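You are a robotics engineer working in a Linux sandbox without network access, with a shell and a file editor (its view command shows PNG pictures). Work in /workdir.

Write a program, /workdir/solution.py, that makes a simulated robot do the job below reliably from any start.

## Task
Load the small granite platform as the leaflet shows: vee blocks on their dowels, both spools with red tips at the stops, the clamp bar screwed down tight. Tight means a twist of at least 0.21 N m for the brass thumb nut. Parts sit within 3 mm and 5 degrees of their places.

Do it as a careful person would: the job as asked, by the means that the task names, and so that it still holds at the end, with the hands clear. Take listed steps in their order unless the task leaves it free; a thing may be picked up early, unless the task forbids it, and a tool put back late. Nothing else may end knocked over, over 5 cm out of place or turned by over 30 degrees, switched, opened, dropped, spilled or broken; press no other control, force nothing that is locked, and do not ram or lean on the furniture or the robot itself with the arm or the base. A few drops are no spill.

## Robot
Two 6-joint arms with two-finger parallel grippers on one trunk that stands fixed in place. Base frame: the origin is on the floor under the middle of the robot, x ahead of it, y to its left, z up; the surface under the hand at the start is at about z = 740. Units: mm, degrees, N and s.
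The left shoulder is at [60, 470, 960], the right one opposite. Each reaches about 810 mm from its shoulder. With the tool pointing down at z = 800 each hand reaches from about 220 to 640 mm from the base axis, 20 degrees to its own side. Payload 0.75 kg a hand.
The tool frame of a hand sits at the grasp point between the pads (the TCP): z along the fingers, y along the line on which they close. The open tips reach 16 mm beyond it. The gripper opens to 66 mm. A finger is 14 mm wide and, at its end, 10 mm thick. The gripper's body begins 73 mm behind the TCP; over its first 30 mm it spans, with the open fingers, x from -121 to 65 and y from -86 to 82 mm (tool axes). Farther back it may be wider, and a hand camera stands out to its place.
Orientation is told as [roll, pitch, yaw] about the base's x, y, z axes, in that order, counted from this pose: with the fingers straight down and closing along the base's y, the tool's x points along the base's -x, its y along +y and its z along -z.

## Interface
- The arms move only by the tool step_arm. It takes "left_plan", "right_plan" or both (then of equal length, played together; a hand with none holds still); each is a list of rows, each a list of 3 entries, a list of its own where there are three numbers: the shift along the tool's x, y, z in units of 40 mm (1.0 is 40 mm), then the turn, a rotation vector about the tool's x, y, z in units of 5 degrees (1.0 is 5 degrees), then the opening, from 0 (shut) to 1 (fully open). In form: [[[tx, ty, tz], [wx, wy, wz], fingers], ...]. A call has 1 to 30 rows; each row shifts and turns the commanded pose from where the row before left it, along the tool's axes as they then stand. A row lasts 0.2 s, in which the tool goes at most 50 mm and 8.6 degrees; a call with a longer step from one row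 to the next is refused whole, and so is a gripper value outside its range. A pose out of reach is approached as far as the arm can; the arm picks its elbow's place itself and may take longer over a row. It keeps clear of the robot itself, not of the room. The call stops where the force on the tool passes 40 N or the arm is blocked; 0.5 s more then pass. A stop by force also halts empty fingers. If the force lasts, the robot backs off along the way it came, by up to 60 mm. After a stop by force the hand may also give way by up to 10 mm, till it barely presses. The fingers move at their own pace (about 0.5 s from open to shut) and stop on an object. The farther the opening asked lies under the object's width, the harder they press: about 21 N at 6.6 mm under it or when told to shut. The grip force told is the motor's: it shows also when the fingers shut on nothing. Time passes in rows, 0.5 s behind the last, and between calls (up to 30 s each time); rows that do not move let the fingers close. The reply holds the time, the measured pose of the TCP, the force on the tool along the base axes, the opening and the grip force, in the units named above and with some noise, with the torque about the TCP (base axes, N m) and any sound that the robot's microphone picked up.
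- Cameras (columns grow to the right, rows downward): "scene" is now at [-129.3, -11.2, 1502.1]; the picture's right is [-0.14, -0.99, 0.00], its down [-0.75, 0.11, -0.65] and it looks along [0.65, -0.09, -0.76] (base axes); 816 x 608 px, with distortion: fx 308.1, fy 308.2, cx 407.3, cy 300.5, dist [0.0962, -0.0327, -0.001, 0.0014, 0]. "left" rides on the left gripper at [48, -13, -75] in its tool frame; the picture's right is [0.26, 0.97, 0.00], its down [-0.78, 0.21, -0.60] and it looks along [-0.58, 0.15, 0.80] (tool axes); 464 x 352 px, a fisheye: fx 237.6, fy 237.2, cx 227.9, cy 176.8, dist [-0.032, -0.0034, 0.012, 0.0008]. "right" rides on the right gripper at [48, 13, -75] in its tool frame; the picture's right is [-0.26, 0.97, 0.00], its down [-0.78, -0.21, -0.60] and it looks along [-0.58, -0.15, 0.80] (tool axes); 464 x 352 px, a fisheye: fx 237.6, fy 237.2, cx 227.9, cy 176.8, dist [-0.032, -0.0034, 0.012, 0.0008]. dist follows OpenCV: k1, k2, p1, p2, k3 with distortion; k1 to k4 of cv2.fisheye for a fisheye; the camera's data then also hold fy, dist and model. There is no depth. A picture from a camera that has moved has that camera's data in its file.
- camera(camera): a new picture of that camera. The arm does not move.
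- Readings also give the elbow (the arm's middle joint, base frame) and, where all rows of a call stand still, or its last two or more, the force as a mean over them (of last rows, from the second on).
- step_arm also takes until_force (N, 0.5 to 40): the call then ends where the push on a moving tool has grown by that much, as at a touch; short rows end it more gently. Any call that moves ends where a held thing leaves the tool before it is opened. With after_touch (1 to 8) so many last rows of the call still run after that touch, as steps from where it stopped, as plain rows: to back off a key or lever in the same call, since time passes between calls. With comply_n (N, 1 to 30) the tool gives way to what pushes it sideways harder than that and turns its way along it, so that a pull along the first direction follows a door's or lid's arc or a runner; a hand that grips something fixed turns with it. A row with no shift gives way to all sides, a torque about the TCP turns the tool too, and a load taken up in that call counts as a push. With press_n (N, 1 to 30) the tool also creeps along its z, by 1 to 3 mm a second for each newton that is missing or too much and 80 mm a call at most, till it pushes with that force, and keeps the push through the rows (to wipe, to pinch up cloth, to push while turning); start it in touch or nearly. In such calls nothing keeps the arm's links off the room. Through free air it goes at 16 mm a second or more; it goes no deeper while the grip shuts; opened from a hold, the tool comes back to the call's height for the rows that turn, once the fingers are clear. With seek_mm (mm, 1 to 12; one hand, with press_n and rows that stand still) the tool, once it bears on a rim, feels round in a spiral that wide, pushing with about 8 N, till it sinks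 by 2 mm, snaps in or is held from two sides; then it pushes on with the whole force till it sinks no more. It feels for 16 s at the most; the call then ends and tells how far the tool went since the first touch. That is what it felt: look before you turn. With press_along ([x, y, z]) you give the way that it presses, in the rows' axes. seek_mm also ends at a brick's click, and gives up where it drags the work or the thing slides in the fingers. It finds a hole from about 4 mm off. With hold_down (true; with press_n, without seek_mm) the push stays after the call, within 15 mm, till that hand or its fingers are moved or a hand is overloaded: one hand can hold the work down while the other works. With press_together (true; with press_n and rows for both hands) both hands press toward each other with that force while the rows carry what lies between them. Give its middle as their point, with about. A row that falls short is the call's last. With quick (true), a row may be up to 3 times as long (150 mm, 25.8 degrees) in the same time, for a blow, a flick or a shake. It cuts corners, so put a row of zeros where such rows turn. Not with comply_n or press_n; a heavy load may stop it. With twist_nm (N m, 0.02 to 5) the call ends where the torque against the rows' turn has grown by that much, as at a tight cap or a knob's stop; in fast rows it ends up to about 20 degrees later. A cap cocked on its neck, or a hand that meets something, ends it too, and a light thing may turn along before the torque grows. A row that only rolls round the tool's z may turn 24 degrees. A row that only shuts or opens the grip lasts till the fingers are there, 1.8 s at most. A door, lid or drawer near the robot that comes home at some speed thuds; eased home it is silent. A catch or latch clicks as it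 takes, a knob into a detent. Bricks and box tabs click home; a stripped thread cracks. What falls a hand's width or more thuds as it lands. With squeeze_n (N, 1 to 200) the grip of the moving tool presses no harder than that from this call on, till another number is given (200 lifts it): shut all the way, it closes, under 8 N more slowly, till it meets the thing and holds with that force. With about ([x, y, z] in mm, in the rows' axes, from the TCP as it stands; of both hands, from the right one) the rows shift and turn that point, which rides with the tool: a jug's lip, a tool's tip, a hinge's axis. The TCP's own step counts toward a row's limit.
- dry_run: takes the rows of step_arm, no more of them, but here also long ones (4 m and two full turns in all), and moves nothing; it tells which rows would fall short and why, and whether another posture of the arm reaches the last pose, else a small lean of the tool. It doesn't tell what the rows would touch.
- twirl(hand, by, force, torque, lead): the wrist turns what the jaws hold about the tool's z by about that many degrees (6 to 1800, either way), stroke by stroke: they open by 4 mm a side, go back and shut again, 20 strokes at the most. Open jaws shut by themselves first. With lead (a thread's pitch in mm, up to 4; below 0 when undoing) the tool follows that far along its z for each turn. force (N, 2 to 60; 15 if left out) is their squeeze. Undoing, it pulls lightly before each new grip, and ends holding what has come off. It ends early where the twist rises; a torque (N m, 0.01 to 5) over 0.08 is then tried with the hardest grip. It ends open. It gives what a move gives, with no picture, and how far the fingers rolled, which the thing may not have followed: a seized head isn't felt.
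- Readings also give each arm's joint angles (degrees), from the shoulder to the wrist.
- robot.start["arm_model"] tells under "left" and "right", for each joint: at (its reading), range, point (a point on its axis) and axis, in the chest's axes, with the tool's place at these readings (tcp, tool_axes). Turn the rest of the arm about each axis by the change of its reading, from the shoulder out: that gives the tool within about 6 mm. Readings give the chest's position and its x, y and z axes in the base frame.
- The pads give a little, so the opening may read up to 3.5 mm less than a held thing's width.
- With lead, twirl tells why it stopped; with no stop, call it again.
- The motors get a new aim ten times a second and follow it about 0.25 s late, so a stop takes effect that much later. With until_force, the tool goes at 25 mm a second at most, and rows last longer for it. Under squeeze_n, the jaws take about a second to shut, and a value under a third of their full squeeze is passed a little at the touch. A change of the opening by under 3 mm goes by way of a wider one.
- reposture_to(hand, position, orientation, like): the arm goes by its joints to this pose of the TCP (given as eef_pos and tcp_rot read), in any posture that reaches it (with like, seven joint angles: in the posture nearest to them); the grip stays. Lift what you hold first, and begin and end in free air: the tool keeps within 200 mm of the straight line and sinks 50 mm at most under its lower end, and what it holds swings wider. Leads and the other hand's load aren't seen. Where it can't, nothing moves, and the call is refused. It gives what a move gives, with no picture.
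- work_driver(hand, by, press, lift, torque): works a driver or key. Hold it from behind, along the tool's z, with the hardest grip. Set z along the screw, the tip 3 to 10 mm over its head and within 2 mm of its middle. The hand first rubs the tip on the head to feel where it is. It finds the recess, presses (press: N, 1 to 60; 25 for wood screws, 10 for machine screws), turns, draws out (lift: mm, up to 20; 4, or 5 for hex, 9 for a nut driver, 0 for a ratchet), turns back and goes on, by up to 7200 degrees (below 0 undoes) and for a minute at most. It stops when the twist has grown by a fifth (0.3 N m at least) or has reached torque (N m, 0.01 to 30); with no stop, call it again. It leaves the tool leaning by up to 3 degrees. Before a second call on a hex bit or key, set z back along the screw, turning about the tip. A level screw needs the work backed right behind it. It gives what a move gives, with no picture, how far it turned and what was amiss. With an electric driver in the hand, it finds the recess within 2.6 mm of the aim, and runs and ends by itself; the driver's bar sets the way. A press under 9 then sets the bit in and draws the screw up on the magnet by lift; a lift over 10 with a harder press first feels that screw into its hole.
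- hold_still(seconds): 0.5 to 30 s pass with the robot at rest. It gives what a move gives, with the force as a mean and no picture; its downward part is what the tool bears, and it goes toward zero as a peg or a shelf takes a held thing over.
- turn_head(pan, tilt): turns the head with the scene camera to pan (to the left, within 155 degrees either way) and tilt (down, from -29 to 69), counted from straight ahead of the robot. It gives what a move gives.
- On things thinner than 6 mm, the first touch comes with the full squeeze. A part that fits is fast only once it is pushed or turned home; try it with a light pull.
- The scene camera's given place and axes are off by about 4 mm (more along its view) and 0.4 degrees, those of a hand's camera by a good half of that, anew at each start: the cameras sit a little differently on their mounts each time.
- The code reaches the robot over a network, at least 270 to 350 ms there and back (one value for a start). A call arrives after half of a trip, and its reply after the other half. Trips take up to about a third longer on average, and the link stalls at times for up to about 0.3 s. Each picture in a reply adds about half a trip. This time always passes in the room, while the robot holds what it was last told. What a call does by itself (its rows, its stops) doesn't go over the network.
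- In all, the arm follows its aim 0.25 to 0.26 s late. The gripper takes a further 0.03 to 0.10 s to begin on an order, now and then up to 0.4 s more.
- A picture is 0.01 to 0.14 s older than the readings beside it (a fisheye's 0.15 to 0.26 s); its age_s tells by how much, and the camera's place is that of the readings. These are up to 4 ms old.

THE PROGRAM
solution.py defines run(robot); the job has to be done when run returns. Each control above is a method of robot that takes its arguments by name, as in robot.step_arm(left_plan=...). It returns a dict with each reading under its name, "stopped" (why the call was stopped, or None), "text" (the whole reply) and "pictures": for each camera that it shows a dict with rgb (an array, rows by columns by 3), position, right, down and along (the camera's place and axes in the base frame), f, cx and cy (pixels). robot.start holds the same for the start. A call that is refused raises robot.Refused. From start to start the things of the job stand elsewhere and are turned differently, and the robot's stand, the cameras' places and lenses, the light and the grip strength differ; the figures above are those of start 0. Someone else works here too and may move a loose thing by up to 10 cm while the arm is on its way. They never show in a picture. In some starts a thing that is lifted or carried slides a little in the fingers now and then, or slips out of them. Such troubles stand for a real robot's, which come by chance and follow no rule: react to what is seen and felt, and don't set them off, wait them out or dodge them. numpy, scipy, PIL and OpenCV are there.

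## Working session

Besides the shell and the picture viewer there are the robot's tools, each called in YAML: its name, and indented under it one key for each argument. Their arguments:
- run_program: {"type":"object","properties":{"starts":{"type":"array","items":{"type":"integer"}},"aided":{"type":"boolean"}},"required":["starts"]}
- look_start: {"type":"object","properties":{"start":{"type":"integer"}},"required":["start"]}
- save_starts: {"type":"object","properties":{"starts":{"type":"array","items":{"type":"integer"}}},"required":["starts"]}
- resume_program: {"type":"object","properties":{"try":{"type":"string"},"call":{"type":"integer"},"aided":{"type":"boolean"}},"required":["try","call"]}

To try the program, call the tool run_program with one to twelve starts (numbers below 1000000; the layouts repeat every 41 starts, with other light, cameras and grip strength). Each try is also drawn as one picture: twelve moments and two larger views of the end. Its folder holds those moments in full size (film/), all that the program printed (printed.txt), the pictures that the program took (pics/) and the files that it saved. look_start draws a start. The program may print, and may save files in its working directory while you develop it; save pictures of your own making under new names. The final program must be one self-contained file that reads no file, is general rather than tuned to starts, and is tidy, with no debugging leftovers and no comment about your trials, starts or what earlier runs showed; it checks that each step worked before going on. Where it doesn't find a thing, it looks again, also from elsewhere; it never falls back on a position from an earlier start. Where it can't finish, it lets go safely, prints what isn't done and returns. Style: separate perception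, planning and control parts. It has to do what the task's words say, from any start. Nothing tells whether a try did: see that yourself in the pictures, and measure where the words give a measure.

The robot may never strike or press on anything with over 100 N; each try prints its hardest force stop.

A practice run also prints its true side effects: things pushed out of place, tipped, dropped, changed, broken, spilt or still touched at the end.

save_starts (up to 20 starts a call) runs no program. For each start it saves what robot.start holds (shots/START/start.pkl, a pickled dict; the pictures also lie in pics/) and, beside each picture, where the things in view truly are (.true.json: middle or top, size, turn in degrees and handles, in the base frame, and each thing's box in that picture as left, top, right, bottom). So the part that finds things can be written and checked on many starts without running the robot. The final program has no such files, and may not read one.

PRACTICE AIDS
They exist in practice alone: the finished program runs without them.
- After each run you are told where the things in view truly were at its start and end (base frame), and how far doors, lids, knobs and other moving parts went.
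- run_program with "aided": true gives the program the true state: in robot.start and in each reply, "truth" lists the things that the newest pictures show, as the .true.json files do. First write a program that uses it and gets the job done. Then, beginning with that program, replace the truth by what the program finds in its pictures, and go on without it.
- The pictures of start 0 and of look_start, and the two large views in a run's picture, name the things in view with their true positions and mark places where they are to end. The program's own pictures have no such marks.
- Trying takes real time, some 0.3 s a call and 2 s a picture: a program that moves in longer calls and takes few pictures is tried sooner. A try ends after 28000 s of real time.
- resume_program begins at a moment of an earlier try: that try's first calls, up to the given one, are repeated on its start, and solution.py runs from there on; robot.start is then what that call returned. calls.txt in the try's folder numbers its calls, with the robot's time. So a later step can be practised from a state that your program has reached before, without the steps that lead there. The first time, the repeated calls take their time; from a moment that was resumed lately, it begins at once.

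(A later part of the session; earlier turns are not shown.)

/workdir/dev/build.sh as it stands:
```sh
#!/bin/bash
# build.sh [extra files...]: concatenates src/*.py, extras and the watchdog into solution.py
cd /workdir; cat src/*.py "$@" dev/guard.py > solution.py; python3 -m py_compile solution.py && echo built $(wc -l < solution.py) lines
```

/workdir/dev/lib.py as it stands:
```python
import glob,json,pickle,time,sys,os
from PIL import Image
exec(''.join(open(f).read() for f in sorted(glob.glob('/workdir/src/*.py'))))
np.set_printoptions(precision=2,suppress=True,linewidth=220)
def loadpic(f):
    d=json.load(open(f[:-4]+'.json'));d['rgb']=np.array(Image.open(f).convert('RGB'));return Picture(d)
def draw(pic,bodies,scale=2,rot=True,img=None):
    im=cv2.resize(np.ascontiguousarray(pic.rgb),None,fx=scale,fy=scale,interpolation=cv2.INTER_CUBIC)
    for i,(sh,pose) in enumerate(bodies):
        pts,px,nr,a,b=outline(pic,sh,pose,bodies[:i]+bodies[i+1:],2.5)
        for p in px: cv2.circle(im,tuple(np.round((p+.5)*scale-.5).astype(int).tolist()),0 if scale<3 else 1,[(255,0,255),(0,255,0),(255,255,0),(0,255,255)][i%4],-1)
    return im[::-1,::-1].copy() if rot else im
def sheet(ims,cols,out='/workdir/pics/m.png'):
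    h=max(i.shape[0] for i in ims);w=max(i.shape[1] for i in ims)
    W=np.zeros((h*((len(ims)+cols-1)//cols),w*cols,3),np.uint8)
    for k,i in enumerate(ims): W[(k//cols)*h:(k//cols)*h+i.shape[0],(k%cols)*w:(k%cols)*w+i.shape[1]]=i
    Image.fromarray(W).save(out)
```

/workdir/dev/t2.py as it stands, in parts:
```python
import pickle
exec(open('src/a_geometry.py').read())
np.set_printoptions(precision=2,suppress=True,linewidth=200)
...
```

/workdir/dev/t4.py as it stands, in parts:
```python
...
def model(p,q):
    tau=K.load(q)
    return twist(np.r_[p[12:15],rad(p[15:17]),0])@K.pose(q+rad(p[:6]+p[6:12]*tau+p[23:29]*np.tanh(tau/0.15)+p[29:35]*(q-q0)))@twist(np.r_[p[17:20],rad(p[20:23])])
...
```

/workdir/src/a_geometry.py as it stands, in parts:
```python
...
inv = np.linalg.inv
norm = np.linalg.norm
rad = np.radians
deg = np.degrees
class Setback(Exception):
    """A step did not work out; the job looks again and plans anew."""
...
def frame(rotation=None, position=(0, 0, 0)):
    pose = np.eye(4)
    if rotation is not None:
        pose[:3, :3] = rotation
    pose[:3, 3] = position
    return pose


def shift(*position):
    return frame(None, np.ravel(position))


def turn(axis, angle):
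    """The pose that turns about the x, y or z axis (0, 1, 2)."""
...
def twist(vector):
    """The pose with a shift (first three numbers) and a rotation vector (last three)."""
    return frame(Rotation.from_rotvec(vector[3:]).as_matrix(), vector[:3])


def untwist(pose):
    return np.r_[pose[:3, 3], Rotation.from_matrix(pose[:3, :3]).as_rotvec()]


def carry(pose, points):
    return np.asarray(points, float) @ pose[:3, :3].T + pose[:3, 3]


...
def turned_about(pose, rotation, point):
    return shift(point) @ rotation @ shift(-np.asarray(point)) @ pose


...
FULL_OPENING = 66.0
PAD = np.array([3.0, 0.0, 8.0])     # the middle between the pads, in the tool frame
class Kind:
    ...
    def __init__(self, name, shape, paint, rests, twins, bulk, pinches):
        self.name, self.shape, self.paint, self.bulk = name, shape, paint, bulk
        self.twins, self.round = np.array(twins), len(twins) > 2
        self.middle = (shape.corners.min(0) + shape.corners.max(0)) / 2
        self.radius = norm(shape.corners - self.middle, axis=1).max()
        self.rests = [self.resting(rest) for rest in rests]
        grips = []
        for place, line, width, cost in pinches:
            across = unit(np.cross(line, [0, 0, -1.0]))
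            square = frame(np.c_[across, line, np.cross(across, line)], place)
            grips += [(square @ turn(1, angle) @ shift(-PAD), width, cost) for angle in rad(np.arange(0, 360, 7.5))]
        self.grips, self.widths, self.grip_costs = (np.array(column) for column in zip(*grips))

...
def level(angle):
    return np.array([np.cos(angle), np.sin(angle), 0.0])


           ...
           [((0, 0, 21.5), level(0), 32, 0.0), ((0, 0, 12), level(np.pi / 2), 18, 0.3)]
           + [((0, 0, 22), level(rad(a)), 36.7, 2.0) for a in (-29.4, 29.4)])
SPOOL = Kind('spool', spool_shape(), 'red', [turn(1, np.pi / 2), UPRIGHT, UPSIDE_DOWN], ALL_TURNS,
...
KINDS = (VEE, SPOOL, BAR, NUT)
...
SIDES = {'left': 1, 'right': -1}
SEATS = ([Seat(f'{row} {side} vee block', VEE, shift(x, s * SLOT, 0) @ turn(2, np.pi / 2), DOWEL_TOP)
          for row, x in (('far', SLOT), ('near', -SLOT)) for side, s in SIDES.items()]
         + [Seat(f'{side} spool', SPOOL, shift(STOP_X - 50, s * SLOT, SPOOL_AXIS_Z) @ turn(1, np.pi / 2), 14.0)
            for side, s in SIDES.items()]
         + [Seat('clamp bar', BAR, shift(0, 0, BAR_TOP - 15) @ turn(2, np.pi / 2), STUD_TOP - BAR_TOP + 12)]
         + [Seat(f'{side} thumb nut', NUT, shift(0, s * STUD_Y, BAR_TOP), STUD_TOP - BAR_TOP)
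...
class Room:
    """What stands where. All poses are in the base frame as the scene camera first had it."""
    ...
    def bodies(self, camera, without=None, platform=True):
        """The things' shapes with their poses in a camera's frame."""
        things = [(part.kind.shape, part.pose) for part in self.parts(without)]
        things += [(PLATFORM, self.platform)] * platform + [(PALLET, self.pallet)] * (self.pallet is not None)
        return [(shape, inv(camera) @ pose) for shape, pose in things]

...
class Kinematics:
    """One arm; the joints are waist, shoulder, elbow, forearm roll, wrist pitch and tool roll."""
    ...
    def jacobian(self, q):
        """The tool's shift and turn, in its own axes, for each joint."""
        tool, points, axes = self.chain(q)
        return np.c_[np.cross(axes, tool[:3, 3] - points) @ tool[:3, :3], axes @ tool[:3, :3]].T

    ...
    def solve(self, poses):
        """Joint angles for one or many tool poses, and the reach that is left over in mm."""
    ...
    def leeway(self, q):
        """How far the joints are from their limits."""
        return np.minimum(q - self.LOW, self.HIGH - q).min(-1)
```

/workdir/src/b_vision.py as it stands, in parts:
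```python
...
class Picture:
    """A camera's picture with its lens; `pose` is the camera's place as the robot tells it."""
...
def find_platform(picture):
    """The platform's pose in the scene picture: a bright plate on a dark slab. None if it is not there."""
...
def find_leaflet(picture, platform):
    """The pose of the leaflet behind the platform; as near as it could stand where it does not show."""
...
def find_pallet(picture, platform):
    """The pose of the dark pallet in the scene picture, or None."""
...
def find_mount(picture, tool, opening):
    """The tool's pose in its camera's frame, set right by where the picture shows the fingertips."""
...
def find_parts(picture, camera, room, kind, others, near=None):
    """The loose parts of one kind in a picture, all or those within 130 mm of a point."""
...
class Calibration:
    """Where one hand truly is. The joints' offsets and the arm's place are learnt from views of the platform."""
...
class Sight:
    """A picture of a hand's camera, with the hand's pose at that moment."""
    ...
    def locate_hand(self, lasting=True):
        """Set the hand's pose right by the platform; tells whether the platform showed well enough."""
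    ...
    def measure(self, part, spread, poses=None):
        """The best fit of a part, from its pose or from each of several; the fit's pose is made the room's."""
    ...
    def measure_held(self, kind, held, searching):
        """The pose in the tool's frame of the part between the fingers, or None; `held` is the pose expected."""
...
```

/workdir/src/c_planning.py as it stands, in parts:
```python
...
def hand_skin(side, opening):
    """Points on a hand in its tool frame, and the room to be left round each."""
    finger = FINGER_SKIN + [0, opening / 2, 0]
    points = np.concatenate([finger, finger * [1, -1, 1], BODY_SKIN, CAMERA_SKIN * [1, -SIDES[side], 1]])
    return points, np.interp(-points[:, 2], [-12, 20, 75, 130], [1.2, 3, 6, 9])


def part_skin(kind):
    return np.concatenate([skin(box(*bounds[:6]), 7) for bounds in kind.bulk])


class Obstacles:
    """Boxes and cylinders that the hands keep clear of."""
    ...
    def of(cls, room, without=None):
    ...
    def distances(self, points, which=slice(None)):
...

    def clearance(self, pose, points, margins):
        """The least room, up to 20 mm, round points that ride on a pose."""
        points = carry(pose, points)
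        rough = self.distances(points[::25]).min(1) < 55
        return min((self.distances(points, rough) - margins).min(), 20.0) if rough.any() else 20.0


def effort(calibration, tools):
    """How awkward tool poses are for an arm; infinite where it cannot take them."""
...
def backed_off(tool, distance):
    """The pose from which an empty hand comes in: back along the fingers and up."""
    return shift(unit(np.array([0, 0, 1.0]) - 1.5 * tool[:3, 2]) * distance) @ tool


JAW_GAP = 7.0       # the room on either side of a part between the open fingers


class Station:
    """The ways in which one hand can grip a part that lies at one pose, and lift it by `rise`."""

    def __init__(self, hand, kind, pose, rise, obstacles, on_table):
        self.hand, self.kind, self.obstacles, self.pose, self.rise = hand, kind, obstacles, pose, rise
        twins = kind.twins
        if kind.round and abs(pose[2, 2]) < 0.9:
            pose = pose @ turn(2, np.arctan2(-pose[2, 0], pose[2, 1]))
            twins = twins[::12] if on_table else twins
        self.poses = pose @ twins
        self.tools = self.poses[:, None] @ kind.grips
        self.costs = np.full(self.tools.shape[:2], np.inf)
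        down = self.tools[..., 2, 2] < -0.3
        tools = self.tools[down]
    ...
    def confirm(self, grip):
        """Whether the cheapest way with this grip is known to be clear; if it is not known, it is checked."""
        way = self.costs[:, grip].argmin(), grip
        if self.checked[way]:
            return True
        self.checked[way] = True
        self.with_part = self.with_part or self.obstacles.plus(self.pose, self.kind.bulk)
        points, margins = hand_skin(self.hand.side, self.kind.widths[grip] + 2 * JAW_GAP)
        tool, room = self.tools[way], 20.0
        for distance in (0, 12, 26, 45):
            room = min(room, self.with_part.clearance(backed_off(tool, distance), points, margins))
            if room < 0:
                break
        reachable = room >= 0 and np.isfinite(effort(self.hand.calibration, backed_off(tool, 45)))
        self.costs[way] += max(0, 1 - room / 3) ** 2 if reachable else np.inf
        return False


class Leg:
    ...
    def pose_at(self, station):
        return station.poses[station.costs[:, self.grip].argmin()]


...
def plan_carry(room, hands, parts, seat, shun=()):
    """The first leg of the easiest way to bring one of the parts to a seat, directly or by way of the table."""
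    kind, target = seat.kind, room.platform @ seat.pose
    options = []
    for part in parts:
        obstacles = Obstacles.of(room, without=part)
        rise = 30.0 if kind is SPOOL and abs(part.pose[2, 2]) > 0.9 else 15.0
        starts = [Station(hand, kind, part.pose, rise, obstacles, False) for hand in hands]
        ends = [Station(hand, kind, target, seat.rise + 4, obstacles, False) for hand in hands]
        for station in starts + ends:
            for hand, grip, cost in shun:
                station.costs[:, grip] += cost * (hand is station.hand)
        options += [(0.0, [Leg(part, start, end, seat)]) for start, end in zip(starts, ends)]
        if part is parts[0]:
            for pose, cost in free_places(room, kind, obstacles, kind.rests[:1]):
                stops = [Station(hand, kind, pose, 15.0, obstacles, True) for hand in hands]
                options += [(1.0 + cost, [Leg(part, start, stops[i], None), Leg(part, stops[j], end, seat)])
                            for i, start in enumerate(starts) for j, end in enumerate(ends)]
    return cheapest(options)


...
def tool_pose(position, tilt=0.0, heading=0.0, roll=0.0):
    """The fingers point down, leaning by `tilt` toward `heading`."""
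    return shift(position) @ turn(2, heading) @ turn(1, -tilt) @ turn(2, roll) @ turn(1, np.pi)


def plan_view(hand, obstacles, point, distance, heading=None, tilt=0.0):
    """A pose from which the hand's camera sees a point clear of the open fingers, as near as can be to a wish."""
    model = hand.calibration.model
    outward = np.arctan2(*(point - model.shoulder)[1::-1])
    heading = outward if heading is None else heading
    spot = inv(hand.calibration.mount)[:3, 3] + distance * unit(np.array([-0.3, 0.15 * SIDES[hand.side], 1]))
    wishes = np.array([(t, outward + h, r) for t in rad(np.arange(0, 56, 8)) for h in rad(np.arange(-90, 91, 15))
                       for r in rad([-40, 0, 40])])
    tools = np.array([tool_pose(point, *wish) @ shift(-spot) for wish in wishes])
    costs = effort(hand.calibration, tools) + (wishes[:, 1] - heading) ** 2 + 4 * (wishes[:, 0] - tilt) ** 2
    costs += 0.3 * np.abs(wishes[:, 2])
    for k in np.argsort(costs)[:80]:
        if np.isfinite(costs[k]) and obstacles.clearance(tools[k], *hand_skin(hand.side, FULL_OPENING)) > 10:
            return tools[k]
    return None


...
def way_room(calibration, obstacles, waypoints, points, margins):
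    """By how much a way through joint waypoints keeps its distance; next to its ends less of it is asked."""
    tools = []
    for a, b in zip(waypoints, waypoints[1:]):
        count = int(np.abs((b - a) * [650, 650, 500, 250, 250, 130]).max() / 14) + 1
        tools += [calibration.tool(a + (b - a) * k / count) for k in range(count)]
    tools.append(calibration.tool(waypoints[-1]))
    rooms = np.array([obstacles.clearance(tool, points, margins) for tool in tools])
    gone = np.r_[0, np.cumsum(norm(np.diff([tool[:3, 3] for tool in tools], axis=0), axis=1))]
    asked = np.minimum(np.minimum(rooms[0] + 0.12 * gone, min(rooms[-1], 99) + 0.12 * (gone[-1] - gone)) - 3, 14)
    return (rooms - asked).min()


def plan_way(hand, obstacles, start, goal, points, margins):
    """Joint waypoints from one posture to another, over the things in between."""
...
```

```bash
cd /workdir; python3 - <<'E'
s=open('src/a_geometry.py').read()
s=s.replace("np.arange(0, 360, 7.5)","np.arange(0, 360, 5)")
s=s.replace("""           + [((0, 0, 22), level(rad(a)), 36.7, 2.0) for a in (-29.4, 29.4)])""","""           + [((0, 0, 22), level(s * rad(a)), width, cost) for s in (-1, 1)
              for a, width, cost in ((20, 36.2, 2.2), (29.4, 36.7, 1.5), (40, 36.1, 2.2))])""")
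open('src/a_geometry.py','w').write(s)
s=open('src/c_planning.py').read()
s=s.replace('''    return points, np.interp(-points[:, 2], [-12, 20, 75, 130], [1.2, 3, 6, 9])''','''    return points, np.interp(-points[:, 2], [-12, 20, 75, 130], [1.0, 1.8, 3, 7])''')
s=s.replace('''    def clearance(self, pose, points, margins):
        """The least room, up to 20 mm, round points that ride on a pose."""
        points = carry(pose, points)
        rough = self.distances(points[::25]).min(1) < 55
        return min((self.distances(points, rough) - margins).min(), 20.0) if rough.any() else 20.0
''','''    def gaps(self, pose, points):
        """The room, up to 25 mm, round each of the points that ride on a pose."""
        points = carry(pose, points)
        near = self.distances(points[::25]).min(1) < 60
        return self.distances(points, near).min(0, initial=25.0)

    def clearance(self, pose, points, margins):
        return (self.gaps(pose, points) - margins).min()
''')
s=s.replace('''JAW_GAP = 7.0       # the room on either side of a part between the open fingers


''','')
s=s.replace('''    """The ways in which one hand can grip a part that lies at one pose, and lift it by `rise`."""

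    def __init__(self, hand, kind, pose, rise, obstacles, on_table):
        self.hand, self.kind, self.obstacles, self.pose, self.rise = hand, kind, obstacles, pose, rise
''','''    """The ways in which one hand can grip a part at one pose, and lift it by `rise`.

    `gap` is the room on either side of the part between the open fingers.
    """

    def __init__(self, hand, kind, pose, rise, gap, obstacles, on_table=False):
        self.hand, self.kind, self.pose, self.rise, self.gap, self.obstacles = hand, kind, pose, rise, gap, obstacles
''')
s=s.replace('''self.kind.widths[grip] + 2 * JAW_GAP)
        tool, room = self.tools[way], 20.0
        for distance in (0, 12, 26, 45):
            room = min(room, self.with_part.clearance(backed_off(tool, distance), points, margins))
            if room < 0:
                break
        reachable = room >= 0 and np.isfinite(effort(self.hand.calibration, backed_off(tool, 45)))
        self.costs[way] += max(0, 1 - room / 3) ** 2 if reachable else np.inf
''','''self.kind.widths[grip] + 2 * self.gap)
        tool, room = self.tools[way], 3.0
        for distance in (0, 12, 26, 45):
            room = min(room, (self.with_part.gaps(backed_off(tool, distance), points) / margins).min())
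            if room < 1:
                break
        reachable = room >= 1 and np.isfinite(effort(self.hand.calibration, backed_off(tool, 45)))
        self.costs[way] += 0.4 * (3 - room) ** 2 if reachable else np.inf
''')
s=s.replace("starts = [Station(hand, kind, part.pose, rise, obstacles, False) for hand in hands]","starts = [Station(hand, kind, part.pose, rise, 6.5, obstacles) for hand in hands]")
s=s.replace("seat.rise + 4, obstacles, False)","seat.rise + 4, 3.5, obstacles)").replace("15.0, obstacles, True)","15.0, 6.5, obstacles, True)")
s=s.replace("np.minimum(rooms[0] + 0.12 * gone, min(rooms[-1], 99) + 0.12 * (gone[-1] - gone)) - 3, 14)","np.minimum(rooms[0] + 0.12 * gone, rooms[-1] + 0.12 * (gone[-1] - gone)) - 3, 14)")
s=s.replace("FULL_OPENING)) > 10:","FULL_OPENING)) > 14:")
open('src/c_planning.py','w').write(s)
s=open('dev/t8.py').read().replace('//48','//72').replace('%48*7.5','%72*5');open('dev/t8.py','w').write(s)
E
cat > src/d_control.py <<'E'


# ======================================================================================
# Control
# ======================================================================================

def note(*words):
    """Development trace."""


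class Link:
    """The robot with its newest readings."""

    def __init__(self, robot):
        self.robot, self.readings = robot, dict(robot.start)

    def call(self, name, **arguments):
        try:
            reply = getattr(self.robot, name)(**arguments)
        except self.robot.Refused as refusal:
            raise Setback(f'{name} was refused: {refusal}') from None
        self.readings.update(reply)
        return reply

    def picture(self, camera):
        return Picture(self.call('camera', camera=camera)['pictures'][camera])


class Arm:
    """Moves one arm along joint paths and makes up for the sag and friction of its joints."""

    SAG = rad([0, 0.1, 0, 0, 0, 0])     # for each N m of load

    def __init__(self, link, side):
        self.link, self.side, self.model = link, side, Kinematics(side)
        self.goal = self.q              # where the motors' aim takes the joints if nothing is in the way
        self.slack = np.zeros(6)        # how far the aim is ahead of that, within the joints' friction
        self.fingers = FULL_OPENING

    def reading(self, name):
        return np.array(self.link.readings[f'{self.side}_{name}'], float)

    @property
    def read_pose(self):
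        rotation = Rotation.from_euler('xyz', self.reading('tcp_rot'), degrees=True).as_matrix()
        return frame(rotation * [-1, 1, -1], self.reading('eef_pos'))

    @property
    def q(self):
        return self.model.solve(self.read_pose)[0]

    @property
    def opening(self):
        return float(self.reading('opening'))

    def friction(self, q):
        """How far an aim has to be ahead before the joint slides."""
        return rad([0.15, 0.42, 0.2, 0.15, 0.25, 0.15] + np.abs(self.model.load(q)) * [0, 0.075, 0, 0, 0, 0])

    def aim(self):
        return self.model.pose(self.goal + self.slack - self.SAG * self.model.load(self.goal))

    def take_stock(self):
        """In free air: take the joints' readings for the place that the aim has brought them to."""
        q = self.q
        band = self.friction(q)
        self.goal, self.slack = q, np.clip(self.slack + self.goal - q, -band, band)

    def play(self, goals, keenness=8.0, **options):
        """One row for each joint goal; tells why the robot stopped, if it did."""
        poses = [self.aim()]
        for goal in goals:
            band = self.friction(goal)
            self.goal, self.slack = goal, np.clip(self.slack + np.clip(keenness * (goal - self.goal), -2 * band, 2 * band),
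                                                  -band, band)
            poses.append(self.aim())
        steps = []
        for a, b in zip(poses, poses[1:]):
            step = untwist(inv(a) @ b)
            count = int(max(norm(step[:3]) / 47, deg(norm(step[3:])) / 8.2)) + 1
            ways = [a] + [a @ twist(step * k / count) for k in range(1, count + 1)]
            steps += [untwist(inv(c) @ d) for c, d in zip(ways, ways[1:])]
        rows = [[(s[:3] / 40).tolist(), (deg(s[3:]) / 5).tolist(), float(self.fingers / FULL_OPENING)] for s in steps]
        for k in range(0, len(rows), 30):
            stopped = self.link.call('step_arm', **{self.side + '_plan': rows[k:k + 30]}, **options)['stopped']
            if stopped:
                note('stopped:', stopped)
                self.goal = self.q
                return stopped
        return None

    def follow(self, goal, pace, **options):
        """Go straight, in the joints, to a goal at about `pace` mm a row."""
        start = self.goal
        ways = [self.model.pose(start + (goal - start) * s) for s in np.linspace(0, 1, 7)]
        steps = np.array([untwist(inv(a) @ b) for a, b in zip(ways, ways[1:])])
        size = 6 * max(norm(steps[:, :3], axis=1).max(), 250 * norm(steps[:, 3:], axis=1).max())
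        count = int(max(size, 200 * np.abs(goal - start).max()) / pace) + 1
        return self.play([start + (goal - start) * k / count for k in range(1, count + 1)], **options)

    def set_fingers(self, opening, **options):
        self.fingers = float(np.clip(opening, 0, FULL_OPENING))
        return self.play([self.goal], **options)


class Hand(Arm):
    """An arm with its camera, moving to true poses in the room."""

    def __init__(self, link, side):
        super().__init__(link, side)
        self.home = self.model.solve(tool_pose([320, 270 * SIDES[side], 1000]))[0]
        self.parking = self.model.solve(tool_pose([290, 430 * SIDES[side], 1010]))[0]
        self.room = self.calibration = None
        self.part = self.held = None    # the part between the fingers and its pose in the tool's frame

    @property
    def tool(self):
        return self.calibration.tool(self.q)

    def joints(self, tool):
        q, left = self.calibration.joints(tool)
        if left < 0.5 or self.model.leeway(q) < rad(-1):
            raise Setback(f'a pose is out of the {self.side} hand\'s reach')
        return q

    def look(self):
        return Sight(self.link.picture(self.side), self.calibration, self.opening + 2.0 * (self.part is not None),
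                     self.room)

    def skin(self):
        points, margins = hand_skin(self.side, max(self.opening, self.fingers))
        if self.part is None:
            return points, margins
        load = carry(self.held, part_skin(self.part.kind))
        return np.r_[points, load], np.r_[margins, np.full(len(load), 2.0)]

    def free_move(self, goal, pace):
        self.take_stock()
        stopped = self.follow(goal, pace)
        if stopped:
            raise Setback(f'the {self.side} hand stopped: {stopped}')

    def travel(self, goal):
        """Go round the things in the room to a posture."""
        self.calibration.local = np.eye(4)
        way = plan_way(self, Obstacles.of(self.room), self.q, goal, *self.skin())
        for k, waypoint in enumerate(way):
            near = norm(self.calibration.tool(waypoint)[:3, 3] - self.tool[:3, 3]) < 140 and k in (0, len(way) - 1)
            self.free_move(waypoint, 18 if near else 34 if self.part is None else 28)

    def park(self):
        if np.abs(self.q - self.parking).max() > rad(4):
            self.travel(self.parking)

    def miss(self, tool, point=PAD):
        """How far a point of the tool, and the tool's turn, are from where they are to be; in the tool's axes."""
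        return untwist(shift(-np.asarray(point)) @ inv(self.tool) @ tool @ shift(point))

    def settle(self, tool, tolerance, point=PAD):
        """Come to rest at a pose in free air."""
        scale = np.r_[[1 / tolerance] * 3, [1 / rad(0.55 * tolerance)] * 3]
        for _ in range(6):
            miss = self.miss(tool, point) * scale
            if norm(miss[:3]) < 1 and norm(miss[3:]) < 1.3:
                return
            if norm(miss[:3]) * tolerance > 6 or norm(miss[3:]) * tolerance > 6:
                self.free_move(self.joints(tool), 10)
                continue
            self.take_stock()
            slope = self.model.jacobian(self.goal)
            slope[:3] += np.cross(slope[3:].T, point).T
            slope *= scale[:, None]
            change = np.linalg.solve(slope.T @ slope + np.eye(6) / rad(2.5) ** 2, slope.T @ miss)
            if self.play([self.goal + change], keenness=25):
                raise Setback(f'the {self.side} hand met something')

    def glide(self, tools, **options):
        """Pass through poses, one a row, going on from the last aim whatever the tool touches."""
        return self.play([self.joints(tool) for tool in tools], **options)
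E
cat > src/e_skills.py <<'E'


def get_ready(hand):
    """Park an empty hand and find how its camera sits on it."""
    first = Picture(hand.link.robot.start['pictures'][hand.side])
    told = inv(first.pose) @ hand.read_pose
    hand.free_move(hand.parking, 34)
    mounts = [find_mount(picture, picture.pose @ told, hand.opening) for picture in (first, hand.link.picture(hand.side))]
    mounts = [mount for mount in mounts if mount is not None] or [told]
    hand.calibration = Calibration(hand.model, told, np.mean(mounts, axis=0))


def look_at(hand, point, distance, heading=None, tilt=0.0):
    """Take a picture of a point; None if there is no place to see it from."""
    tool = plan_view(hand, Obstacles.of(hand.room), point, distance, heading, tilt)
    if tool is None:
        return None
    hand.fingers = FULL_OPENING
    hand.travel(hand.joints(tool))
    return hand.look()


def calibrate(hand):
    middle = hand.room.platform[:3, 3]
    outward = np.arctan2(*(middle - hand.model.shoulder)[1::-1])
    for distance, swing, tilt in ((270, -35, 30), (260, 40, 40), (230, 0, 10)):
        sight = look_at(hand, middle, distance, outward + rad(swing), rad(tilt))
        found = sight is not None and sight.locate_hand()
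        note('calibrate', hand.side, found, deg(hand.calibration.errors[:6]), hand.calibration.errors[6:12])
    if not hand.calibration.views:
        raise Setback(f'the {hand.side} hand does not see the platform')


def width_fits(hand, width):
    return width - 5.5 < hand.opening < width + 3


def pick(hand, leg):
    """Grip a part and lift it."""
    part, kind, width = leg.part, leg.part.kind, leg.part.kind.widths[leg.grip]
    planned = leg.pose_at(leg.start)
    twin = inv(part.pose) @ planned
    grip = twin @ kind.grips[leg.grip]
    hand.travel(hand.joints(backed_off(part.pose @ grip, 45)))
    hand.set_fingers(width + 2 * leg.start.gap)
    for distance, spread in ((10, [4, 4, 3, 1, 1, 4]), (0, [2, 2, 2, 0.7, 0.7, 2])):
        fit = hand.look().measure(part, spread)
        moved = untwist(inv(part.pose) @ fit.pose)
        note('pick', kind.name, distance, 'share', round(fit.share, 2), fit.count, moved[:3], deg(moved[3:]), fit.doubt[:3])
        if fit.share < 0.55 or fit.count < 20:
            raise Setback(f'the {kind.name} is not where it was')
        part.pose = fit.pose
        hand.settle(backed_off(part.pose @ grip, distance), 1.5 if distance else 1.0)
    hand.held = inv(hand.tool) @ part.pose @ twin
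    hand.held = shift(0, -carry(hand.held @ kind.grips[leg.grip], PAD)[1], 0) @ hand.held
    hand.set_fingers(0)
    note('gripped', hand.opening, 'of', width, hand.reading('grasp_force'))
    if not width_fits(hand, width):
        raise Setback(f'the grip on the {kind.name} is not as planned')
    hand.part = part
    hand.room.loose.remove(part)
    hand.free_move(hand.joints(shift(0, 0, leg.start.rise) @ hand.tool), 6)
    check_hold(hand, True)


def check_hold(hand, searching=False):
    """See how the part sits in the fingers; gives the picture."""
    sight = hand.look()
    held = sight.measure_held(hand.part.kind, hand.held, True) if hand.opening > 8 else None
    if held is None:
        raise Setback(f'the {hand.part.kind.name} is not in the fingers')
    moved = untwist(shift(-PAD) @ held @ inv(hand.held) @ shift(PAD))
    note('  held', hand.opening, 'moved', moved[:3], deg(moved[3:]), 'F', hand.reading('ft_force'))
    hand.held = held
    return sight


def locate_held(hand, lasting):
    """The held part's pose in the room, measured against the platform."""
    sight = check_hold(hand)
    if not sight.locate_hand(lasting):
        note('  platform not seen')
    return sight.tool @ hand.held


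def let_go(hand, opening):
    """Open the fingers, draw back, and put the part on the list of loose ones."""
    part = hand.part
    part.pose, hand.part = hand.tool @ hand.held, None
    hand.room.loose.append(part)
    hand.set_fingers(opening)
    tool = hand.tool
    hand.glide([backed_off(tool, d) for d in (2, 5, 10, 18, 30, 45)])
    return part


def lay_down(hand, leg):
    """Set the held part on the table."""
    pose = leg.pose_at(leg.end)
    hand.travel(hand.joints(shift(0, 0, 22) @ pose @ inv(hand.held)))
    check_hold(hand)
    tool = pose @ inv(hand.held)
    hand.settle(shift(0, 0, 7) @ tool, 1.5)
    for z in np.arange(4, -12, -3):
        before = hand.tool[2, 3]
        hand.glide([shift(0, 0, z) @ tool])
        note('  lower', z, round(hand.tool[2, 3] - tool[2, 3], 1), hand.reading('ft_force'))
        if before - hand.tool[2, 3] < 1.0 and z < 2:
            break
    return let_go(hand, leg.part.kind.widths[leg.grip] + 2 * leg.end.gap)


def line_up(hand, pose, height, tolerance):
    """Bring the held part to `height` above a pose, by sight."""
    aim = shift(0, 0, height) @ pose
    for _ in range(4):
        hand.settle(aim @ inv(hand.held), tolerance, hand.held[:3, 3])
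        off = untwist(shift(-aim[:3, 3]) @ locate_held(hand, True) @ inv(aim) @ shift(aim[:3, 3]))
        note('  line up', height, off[:3], deg(off[3:]))
        if norm(off[:2]) < 1.5 * tolerance and abs(off[2]) < 2.5 * tolerance and deg(norm(off[3:])) < 1.5 * tolerance:
            break
E
cat > src/f_job.py <<'E'


# ======================================================================================
# The job
# ======================================================================================

class Job:
    def __init__(self, robot):
        self.link = Link(robot)
        self.hands = [Hand(self.link, side) for side in SIDES]
        self.room = None

    def set_up(self):
        for hand in self.hands:
            get_ready(hand)
        picture = self.link.picture('scene')
        platform = find_platform(picture)
        if platform is None:
            raise Setback('the platform is not in sight')
        self.room = Room(platform, find_leaflet(picture, platform))
        self.survey(picture)
        for hand in self.hands:
            hand.room = self.room
            calibrate(hand)
            hand.park()

    def survey(self, picture):
        room = self.room
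        pallet = find_pallet(picture, room.platform)
        room.pallet, room.loose = room.pallet if pallet is None else pallet, []
        others = room.bodies(picture.pose)
        room.loose = [part for kind in KINDS for part in find_parts(picture, picture.pose, room, kind, others)]
        note('survey', [(p.kind.name, p.middle.round().tolist(), round(p.pose[2, 2])) for p in room.loose])

    def inspect(self, hand, part):
        """Look at a loose part from near by."""
        sight = look_at(hand, part.middle, 190)
        self.room.loose.remove(part)
        others = sight.covers + self.room.bodies(sight.camera)
        found = find_parts(sight.picture, sight.camera, self.room, part.kind, others, part.middle)
        found = min(found, key=lambda p: norm(p.middle - part.middle))
        fit = sight.measure(found, [3, 3, 1, 0.5, 0.5, 4], [found.pose] + found.lookalikes)
        note('inspect', round(fit.share, 2), fit.count, found.middle - part.middle, fit.pose[2])
        found.pose = fit.pose
        self.room.loose.append(found)
        return found

    def fetch(self, seat):
        """Pick up a part for a seat, by way of the table if need be; gives the leg that ends at the seat."""
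        parts = [part for part in self.room.loose if part.kind is seat.kind]
        for _ in range(3):
            leg = plan_carry(self.room, self.hands, parts, seat)
            hand = leg.hand
            self.use(hand)
            part = self.inspect(hand, leg.part)
            leg = plan_carry(self.room, self.hands, [part], seat)
            hand = leg.hand
            self.use(hand)
            note('leg', seat.name, hand.side, leg.grip // 72, leg.grip % 72 * 5, leg.seat is not None, round(leg.total, 1))
            pick(hand, leg)
            if leg.seat:
                return leg
            parts = [lay_down(hand, leg)]

    def use(self, hand):
        for other in self.hands:
            if other is not hand:
                other.park()
E
cat > dev/trace.py <<'E'

np.set_printoptions(precision=1,suppress=True,linewidth=220)
_L=[None,0]
def note(*w): print('[%d %s]'%(_L[1],_L[0].readings.get('clock') if _L[0] else ''),*w,flush=True)
_call=Link.call
def _counted(self,name,**a):
    _L[0]=self;_L[1]+=1
    return _call(self,name,**a)
Link.call=_counted
E
cat > dev/x2.py <<'E'

LIMIT=900
def run(robot):
    job=Job(robot);job.set_up()
    for seat in SEATS[:4]:
        leg=job.fetch(seat);hand=leg.hand;pose=leg.pose_at(leg.end)
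        hand.travel(hand.joints(shift(0,0,seat.rise+18)@pose@inv(hand.held)))
        locate_held(hand,True)
        line_up(hand,pose,seat.rise+3,0.8)
        tool=pose@inv(hand.held)
        def state(tag,see=True):
            r=hand.tool@hand.held
            o=untwist(shift(-pose[:3,3])@(locate_held(hand,False) if see else r)@inv(pose)@shift(pose[:3,3]))
            note(tag,'read',r[:3,3]-pose[:3,3],'seen',o[:3],deg(o[3:]),hand.reading('ft_force'));return o
        keep=hand.calibration.local
        def go(ts):
            hand.calibration.local=keep;hand.glide(ts)
        go([shift(0,0,z)@tool for z in (11,9,7,5,3)]);o=state('down3')
        if o[2]>6:
            for r in (1.2,2.4):
                go([turned_about(shift(r*np.cos(a),r*np.sin(a),3)@tool,turn(2,rad(r*np.sin(a*1.5))),pose[:3,3]) for a in np.linspace(0,4*np.pi,24)]+[shift(0,0,3)@tool]);o=state('wiggle')
                if o[2]<6:break
        go([shift(0,0,z)@tool for z in (1,-1,-3,-5)]);o=state('down-5')
        hand.calibration.local=keep
        part=let_go(hand,seat.kind.widths[leg.grip]+7)
        s=hand.look();s.locate_hand();part.pose=pose;f=s.measure(part,[2,2,4,3,3,3]);o=untwist(inv(pose)@f.pose)
        note('placed',round(f.share,2),o[:3],deg(o[3:]))
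        job.room.loose.remove(part);job.room.seated[seat]=part
    job.use(None)
E
dev/build.sh dev/trace.py dev/x2.py; timeout 300 python3 dev/t8.py 1 9 8 | cut -c1-150
```

```text
built 1574 lines
start 1 [599. -38.]
    far left vee block left pinch 1 ang 30 tilt 29 29 left 155 32 cam up cost 8.3 [ 364. -128.] way 3 2.5 0.2
    far left vee block right pinch 7 ang 310 tilt 50 50 left 249 18  cost 5.1 SEAT way 3 1.7 0.4
    far right vee block left pinch 0 ang 325 tilt 35 35 left 75 36  cost 8.5 [ 394. -128.] way 3 2.2 0.3
    far right vee block right pinch 7 ang 325 tilt 35 35 left 75 21  cost 4.1 SEAT way 3 1.8 0.2
    near left vee block left pinch 3 ang 325 tilt 35 35 left 74 30  cost 2.6 SEAT way 3 1.8 0.3
    near right vee block left pinch 1 ang 325 tilt 35 35 left 43 34  cost 4.9 [ 364. -128.] way 3 1.8 0.2
    near right vee block right pinch 0 ang 340 tilt 19 20 left 215 17  cost 1.3 SEAT way 2 1.8 0.2
    left spool left pinch 1 ang 305 tilt 55 35 left 104 333 cam up cost 6.2 [394. 322.] way 3 3.4 0.2
    left spool left pinch 0 ang 125 tilt 35 37 left 124 11 cam up cost 2.9 SEAT way 3 1.8 0.3
    right spool right pinch 1 ang 305 tilt 55 35 left 113 123 cam up cost 4.9 [ 394. -308.] way 3 1.5 0.2
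    right spool right pinch 1 ang 125 tilt 35 35 left 328 28 cam up cost 1.4 SEAT way 3 1.7 0.4
    clamp bar right pinch 3 ang 305 tilt 55 55 left 212 14  cost 4.2 SEAT way 4 2.5 0.9
    left thumb nut left pinch 0 ang 325 tilt 35 35 left 36 31  cost 1.5 SEAT way 4 2.3 0.4
    right thumb nut right pinch 0 ang 340 tilt 19 20 left 209 24  cost 0.4 SEAT way 3 2.2 0.2
start 9 [602.  52.]
    far left vee block left pinch 4 ang 325 tilt 35 35 left 260 27  cost 3.9 SEAT way 3 2.3 0.4
    far right vee block left pinch 4 ang 310 tilt 50 50 left 252 25  cost 4.7 SEAT way 3 1.8 0.4
    near left vee block left pinch 0 ang 20 tilt 19 20 left 167 29 cam up cost 0.4 SEAT way 3 1.8 0.3
    near right vee block left pinch 3 ang 330 tilt 30 30 left 125 23  cost 2.6 SEAT way 3 1.8 0.3
    left spool left pinch 1 ang 305 tilt 55 35 left 103 373 cam up cost 4.4 [397. 412.] way 3 2.3 0.2
    left spool left pinch 1 ang 120 tilt 29 30 left 160 24 cam up cost 1.1 SEAT way 3 2.1 0.3
    right spool left pinch 1 ang 305 tilt 55 35 left 100 373 cam up cost 5.5 [397. 412.] way 3 3.4 0.2
    right spool left pinch 0 ang 125 tilt 35 37 left 138 19 cam up cost 2.2 SEAT way 3 2.7 0.4
    clamp bar right pinch 5 ang 0 tilt 0 0 left 163 125  cost 5.7 [367. -98.] way 3 3.2 0.1
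    clamp bar left pinch 3 ang 305 tilt 55 54 left 124 17  cost 4.1 SEAT way 2 3.3 0.3
    left thumb nut left pinch 0 ang 340 tilt 19 20 left 42 29  cost 0.5 SEAT way 3 3.1 0.2
    right thumb nut right pinch 0 ang 325 tilt 35 35 left 103 21  cost 1.2 SEAT way 3 2.5 0.1
start 8 [552. -44.]
    far left vee block left pinch 4 ang 315 tilt 45 45 left 132 37  cost 4.6 SEAT way 3 2.4 0.3
    far right vee block NO PLAN
    near left vee block left pinch 0 ang 325 tilt 35 35 left 144 22  cost 1.7 SEAT way 2 2.3 0.5
    near right vee block left pinch 4 ang 40 tilt 40 40 left 125 24 cam up cost 4.0 SEAT way 3 2.4 0.3
    left spool left pinch 1 ang 305 tilt 55 35 left 122 90 cam up cost 4.7 [377. 196.] way 3 2.4 0.1
    left spool left pinch 1 ang 125 tilt 35 37 left 261 34 cam up cost 1.4 SEAT way 3 1.9 0.4
    right spool right pinch 1 ang 305 tilt 55 35 left 132 74 cam up cost 4.6 [ 467. -404.] way 3 2.2 0.3
    right spool right pinch 1 ang 105 tilt 14 15 left 247 16 cam up cost 1.0 SEAT way 3 2.2 0.4
    clamp bar right pinch 6 ang 35 tilt 35 35 left 268 29 cam up cost 1.3 SEAT way 3 2.5 0.4
    left thumb nut right pinch 0 ang 320 tilt 40 40 left 234 20  cost 1.6 SEAT way 3 2.4 0.4
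    right thumb nut right pinch 0 ang 350 tilt 10 10 left 196 30  cost 0.1 SEAT way 3 2.5 0.2
```

run_program:
  starts: [18]

```text
start 18: the program crashed; ended at 75 s after 28 calls; force stops 1, the hardest at 44 N; side effects: pf vee1 is still touched; picture: runs/009_start18/film.png
truly, at the start (base frame, mm): blue vee block middle [364.0, 433.0, 755.0], turned 118.0 degrees; blue vee block middle [322.0, 217.0, 755.0], turned -14.0 degrees; blue vee block middle [558.0, 233.0, 755.0], turned -164.0 degrees; blue vee block middle [438.0, 298.0, 755.0], turned -169.0 degrees; red-tipped spool middle [338.0, 135.0, 803.0], turned -89.0 degrees; red-tipped spool middle [339.0, 65.0, 803.0], turned -89.0 degrees; orange clamp bar middle [351.0, -220.0, 747.0], turned 126.0 degrees; brass thumb nut middle [469.0, -185.0, 748.0], turned -55.0 degrees; brass thumb nut middle [343.0, -365.0, 748.0], turned -176.0 degrees; twin spool pallet middle [338.0, 100.0, 757.0], turned -89.0 degrees
truly, at the end (base frame, mm): blue vee block middle [364.0, 433.0, 755.0], turned 118.0 degrees; blue vee block middle [322.0, 216.0, 755.0], turned -14.0 degrees; blue vee block middle [558.0, 233.0, 755.0], turned -164.0 degrees; red-tipped spool middle [338.0, 135.0, 803.0], turned -89.0 degrees; red-tipped spool middle [339.0, 65.0, 803.0], turned -89.0 degrees; orange clamp bar middle [351.0, -220.0, 747.0], turned 126.0 degrees; brass thumb nut middle [469.0, -185.0, 748.0], turned -55.0 degrees; brass thumb nut middle [343.0, -365.0, 748.0], turned -176.0 degrees; twin spool pallet middle [338.0, 100.0, 757.0], turned -89.0 degrees
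[5 6.7] survey [('vee block', [363.0, 430.0, 755.0], 1), ('vee block', [320.0, 216.0, 755.0], 1), ('vee block', [437.0, 296.0, 755.0], 1), ('vee block', [556.0, 230.0, 755.0], 1), ('spool', [335.0, 132.0, 803.0], 1), ('clamp bar', [349.0, -221.0, 748.0], 1), ('thumb nut', [338.0, -364.0, 749.0], 1), ('thumb nut', [465.0, -185.0, 749.0], 1)]
[7 14.4] calibrate left True [-0.9  0.5 -0.   1.9 -1.1  1.2] [-1.3 -0.4 -2.4  0.  -0.   0.1]
[9 21.8] calibrate left True [-0.7 -0.2  0.4  1.7 -0.9  1.3] [-0.  -2.6 -5.9 -0.1 -0.5  0.3]
[11 26.3] calibrate left True [-0.7 -0.1  0.2  1.8 -0.9  1.3] [-0.4 -2.1 -5.9 -0.1 -0.5  0.4]
[14 35.5] calibrate right True [-1.7  0.3  0.1  3.  -0.1  3.1] [-2.3 -0.3 -1.4  0.1  0.   0. ]
[16 43.1] calibrate right True [-1.8  0.1  0.1  3.2  0.2  2.8] [-3.   0.8 -3.8 -0.1  0.2  0.2]
[18 48.0] calibrate right True [-1.8  0.   0.   3.2  0.2  2.9] [-2.9  0.3 -4.   0.   0.2  0.2]
[21 58.1] inspect 0.77 82 [2.8 0.3 0. ] [ -0.   -0.    1.  738.2]
[21 58.1] leg far left vee block left 3 340 True 1.8
[24 68.1] pick vee block 10 share 0.89 156 [ 1.   1.  -4.9] [0.1 0.4 0.6] [0.1 0.2 0.3]
[28 74.5] stopped: stopped in row 1 (left hand): the force on the tool passed its limit at 44 N (the readings are from after the stop); the commanded pose is now the measured one
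real 73 cpu 14
Traceback (most recent call last):
  File "solution.py", line 1571, in run
    _plain_run(robot)
    ~~~~~~~~~~^^^^^^^
  File "solution.py", line 1530, in run
    leg=job.fetch(seat);hand=leg.hand;pose=leg.pose_at(leg.end)
  File "solution.py", line 1507, in fetch
    pick(hand, leg)
    ~~~~^^^^^^^^^^^
  File "solution.py", line 1379, in pick
    hand.settle(backed_off(part.pose @ grip, distance), 1.5 if distance else 1.0)
    ~~~~~~~~~~~^^^^^^^^^^^^^^^^^^^^^^^^^^^^^^^^^^^^^^^^^^^^^^^^^^^^^^^^^^^^^^^^^^
  File "solution.py", line 1314, in settle
    self.free_move(self.joints(tool), 10)
    ~~~~~~~~~~~~~~^^^^^^^^^^^^^^^^^^^^^^^
  File "solution.py", line 1288, in free_move
    raise Setback(f'the {self.side} hand stopped: {stopped}')
<run_path>.Setback: the left hand stopped: stopped in row 1 (left hand): the force on the tool passed its limit at 44 N (the readings are from after the stop); the commanded pose is now the measured one
```

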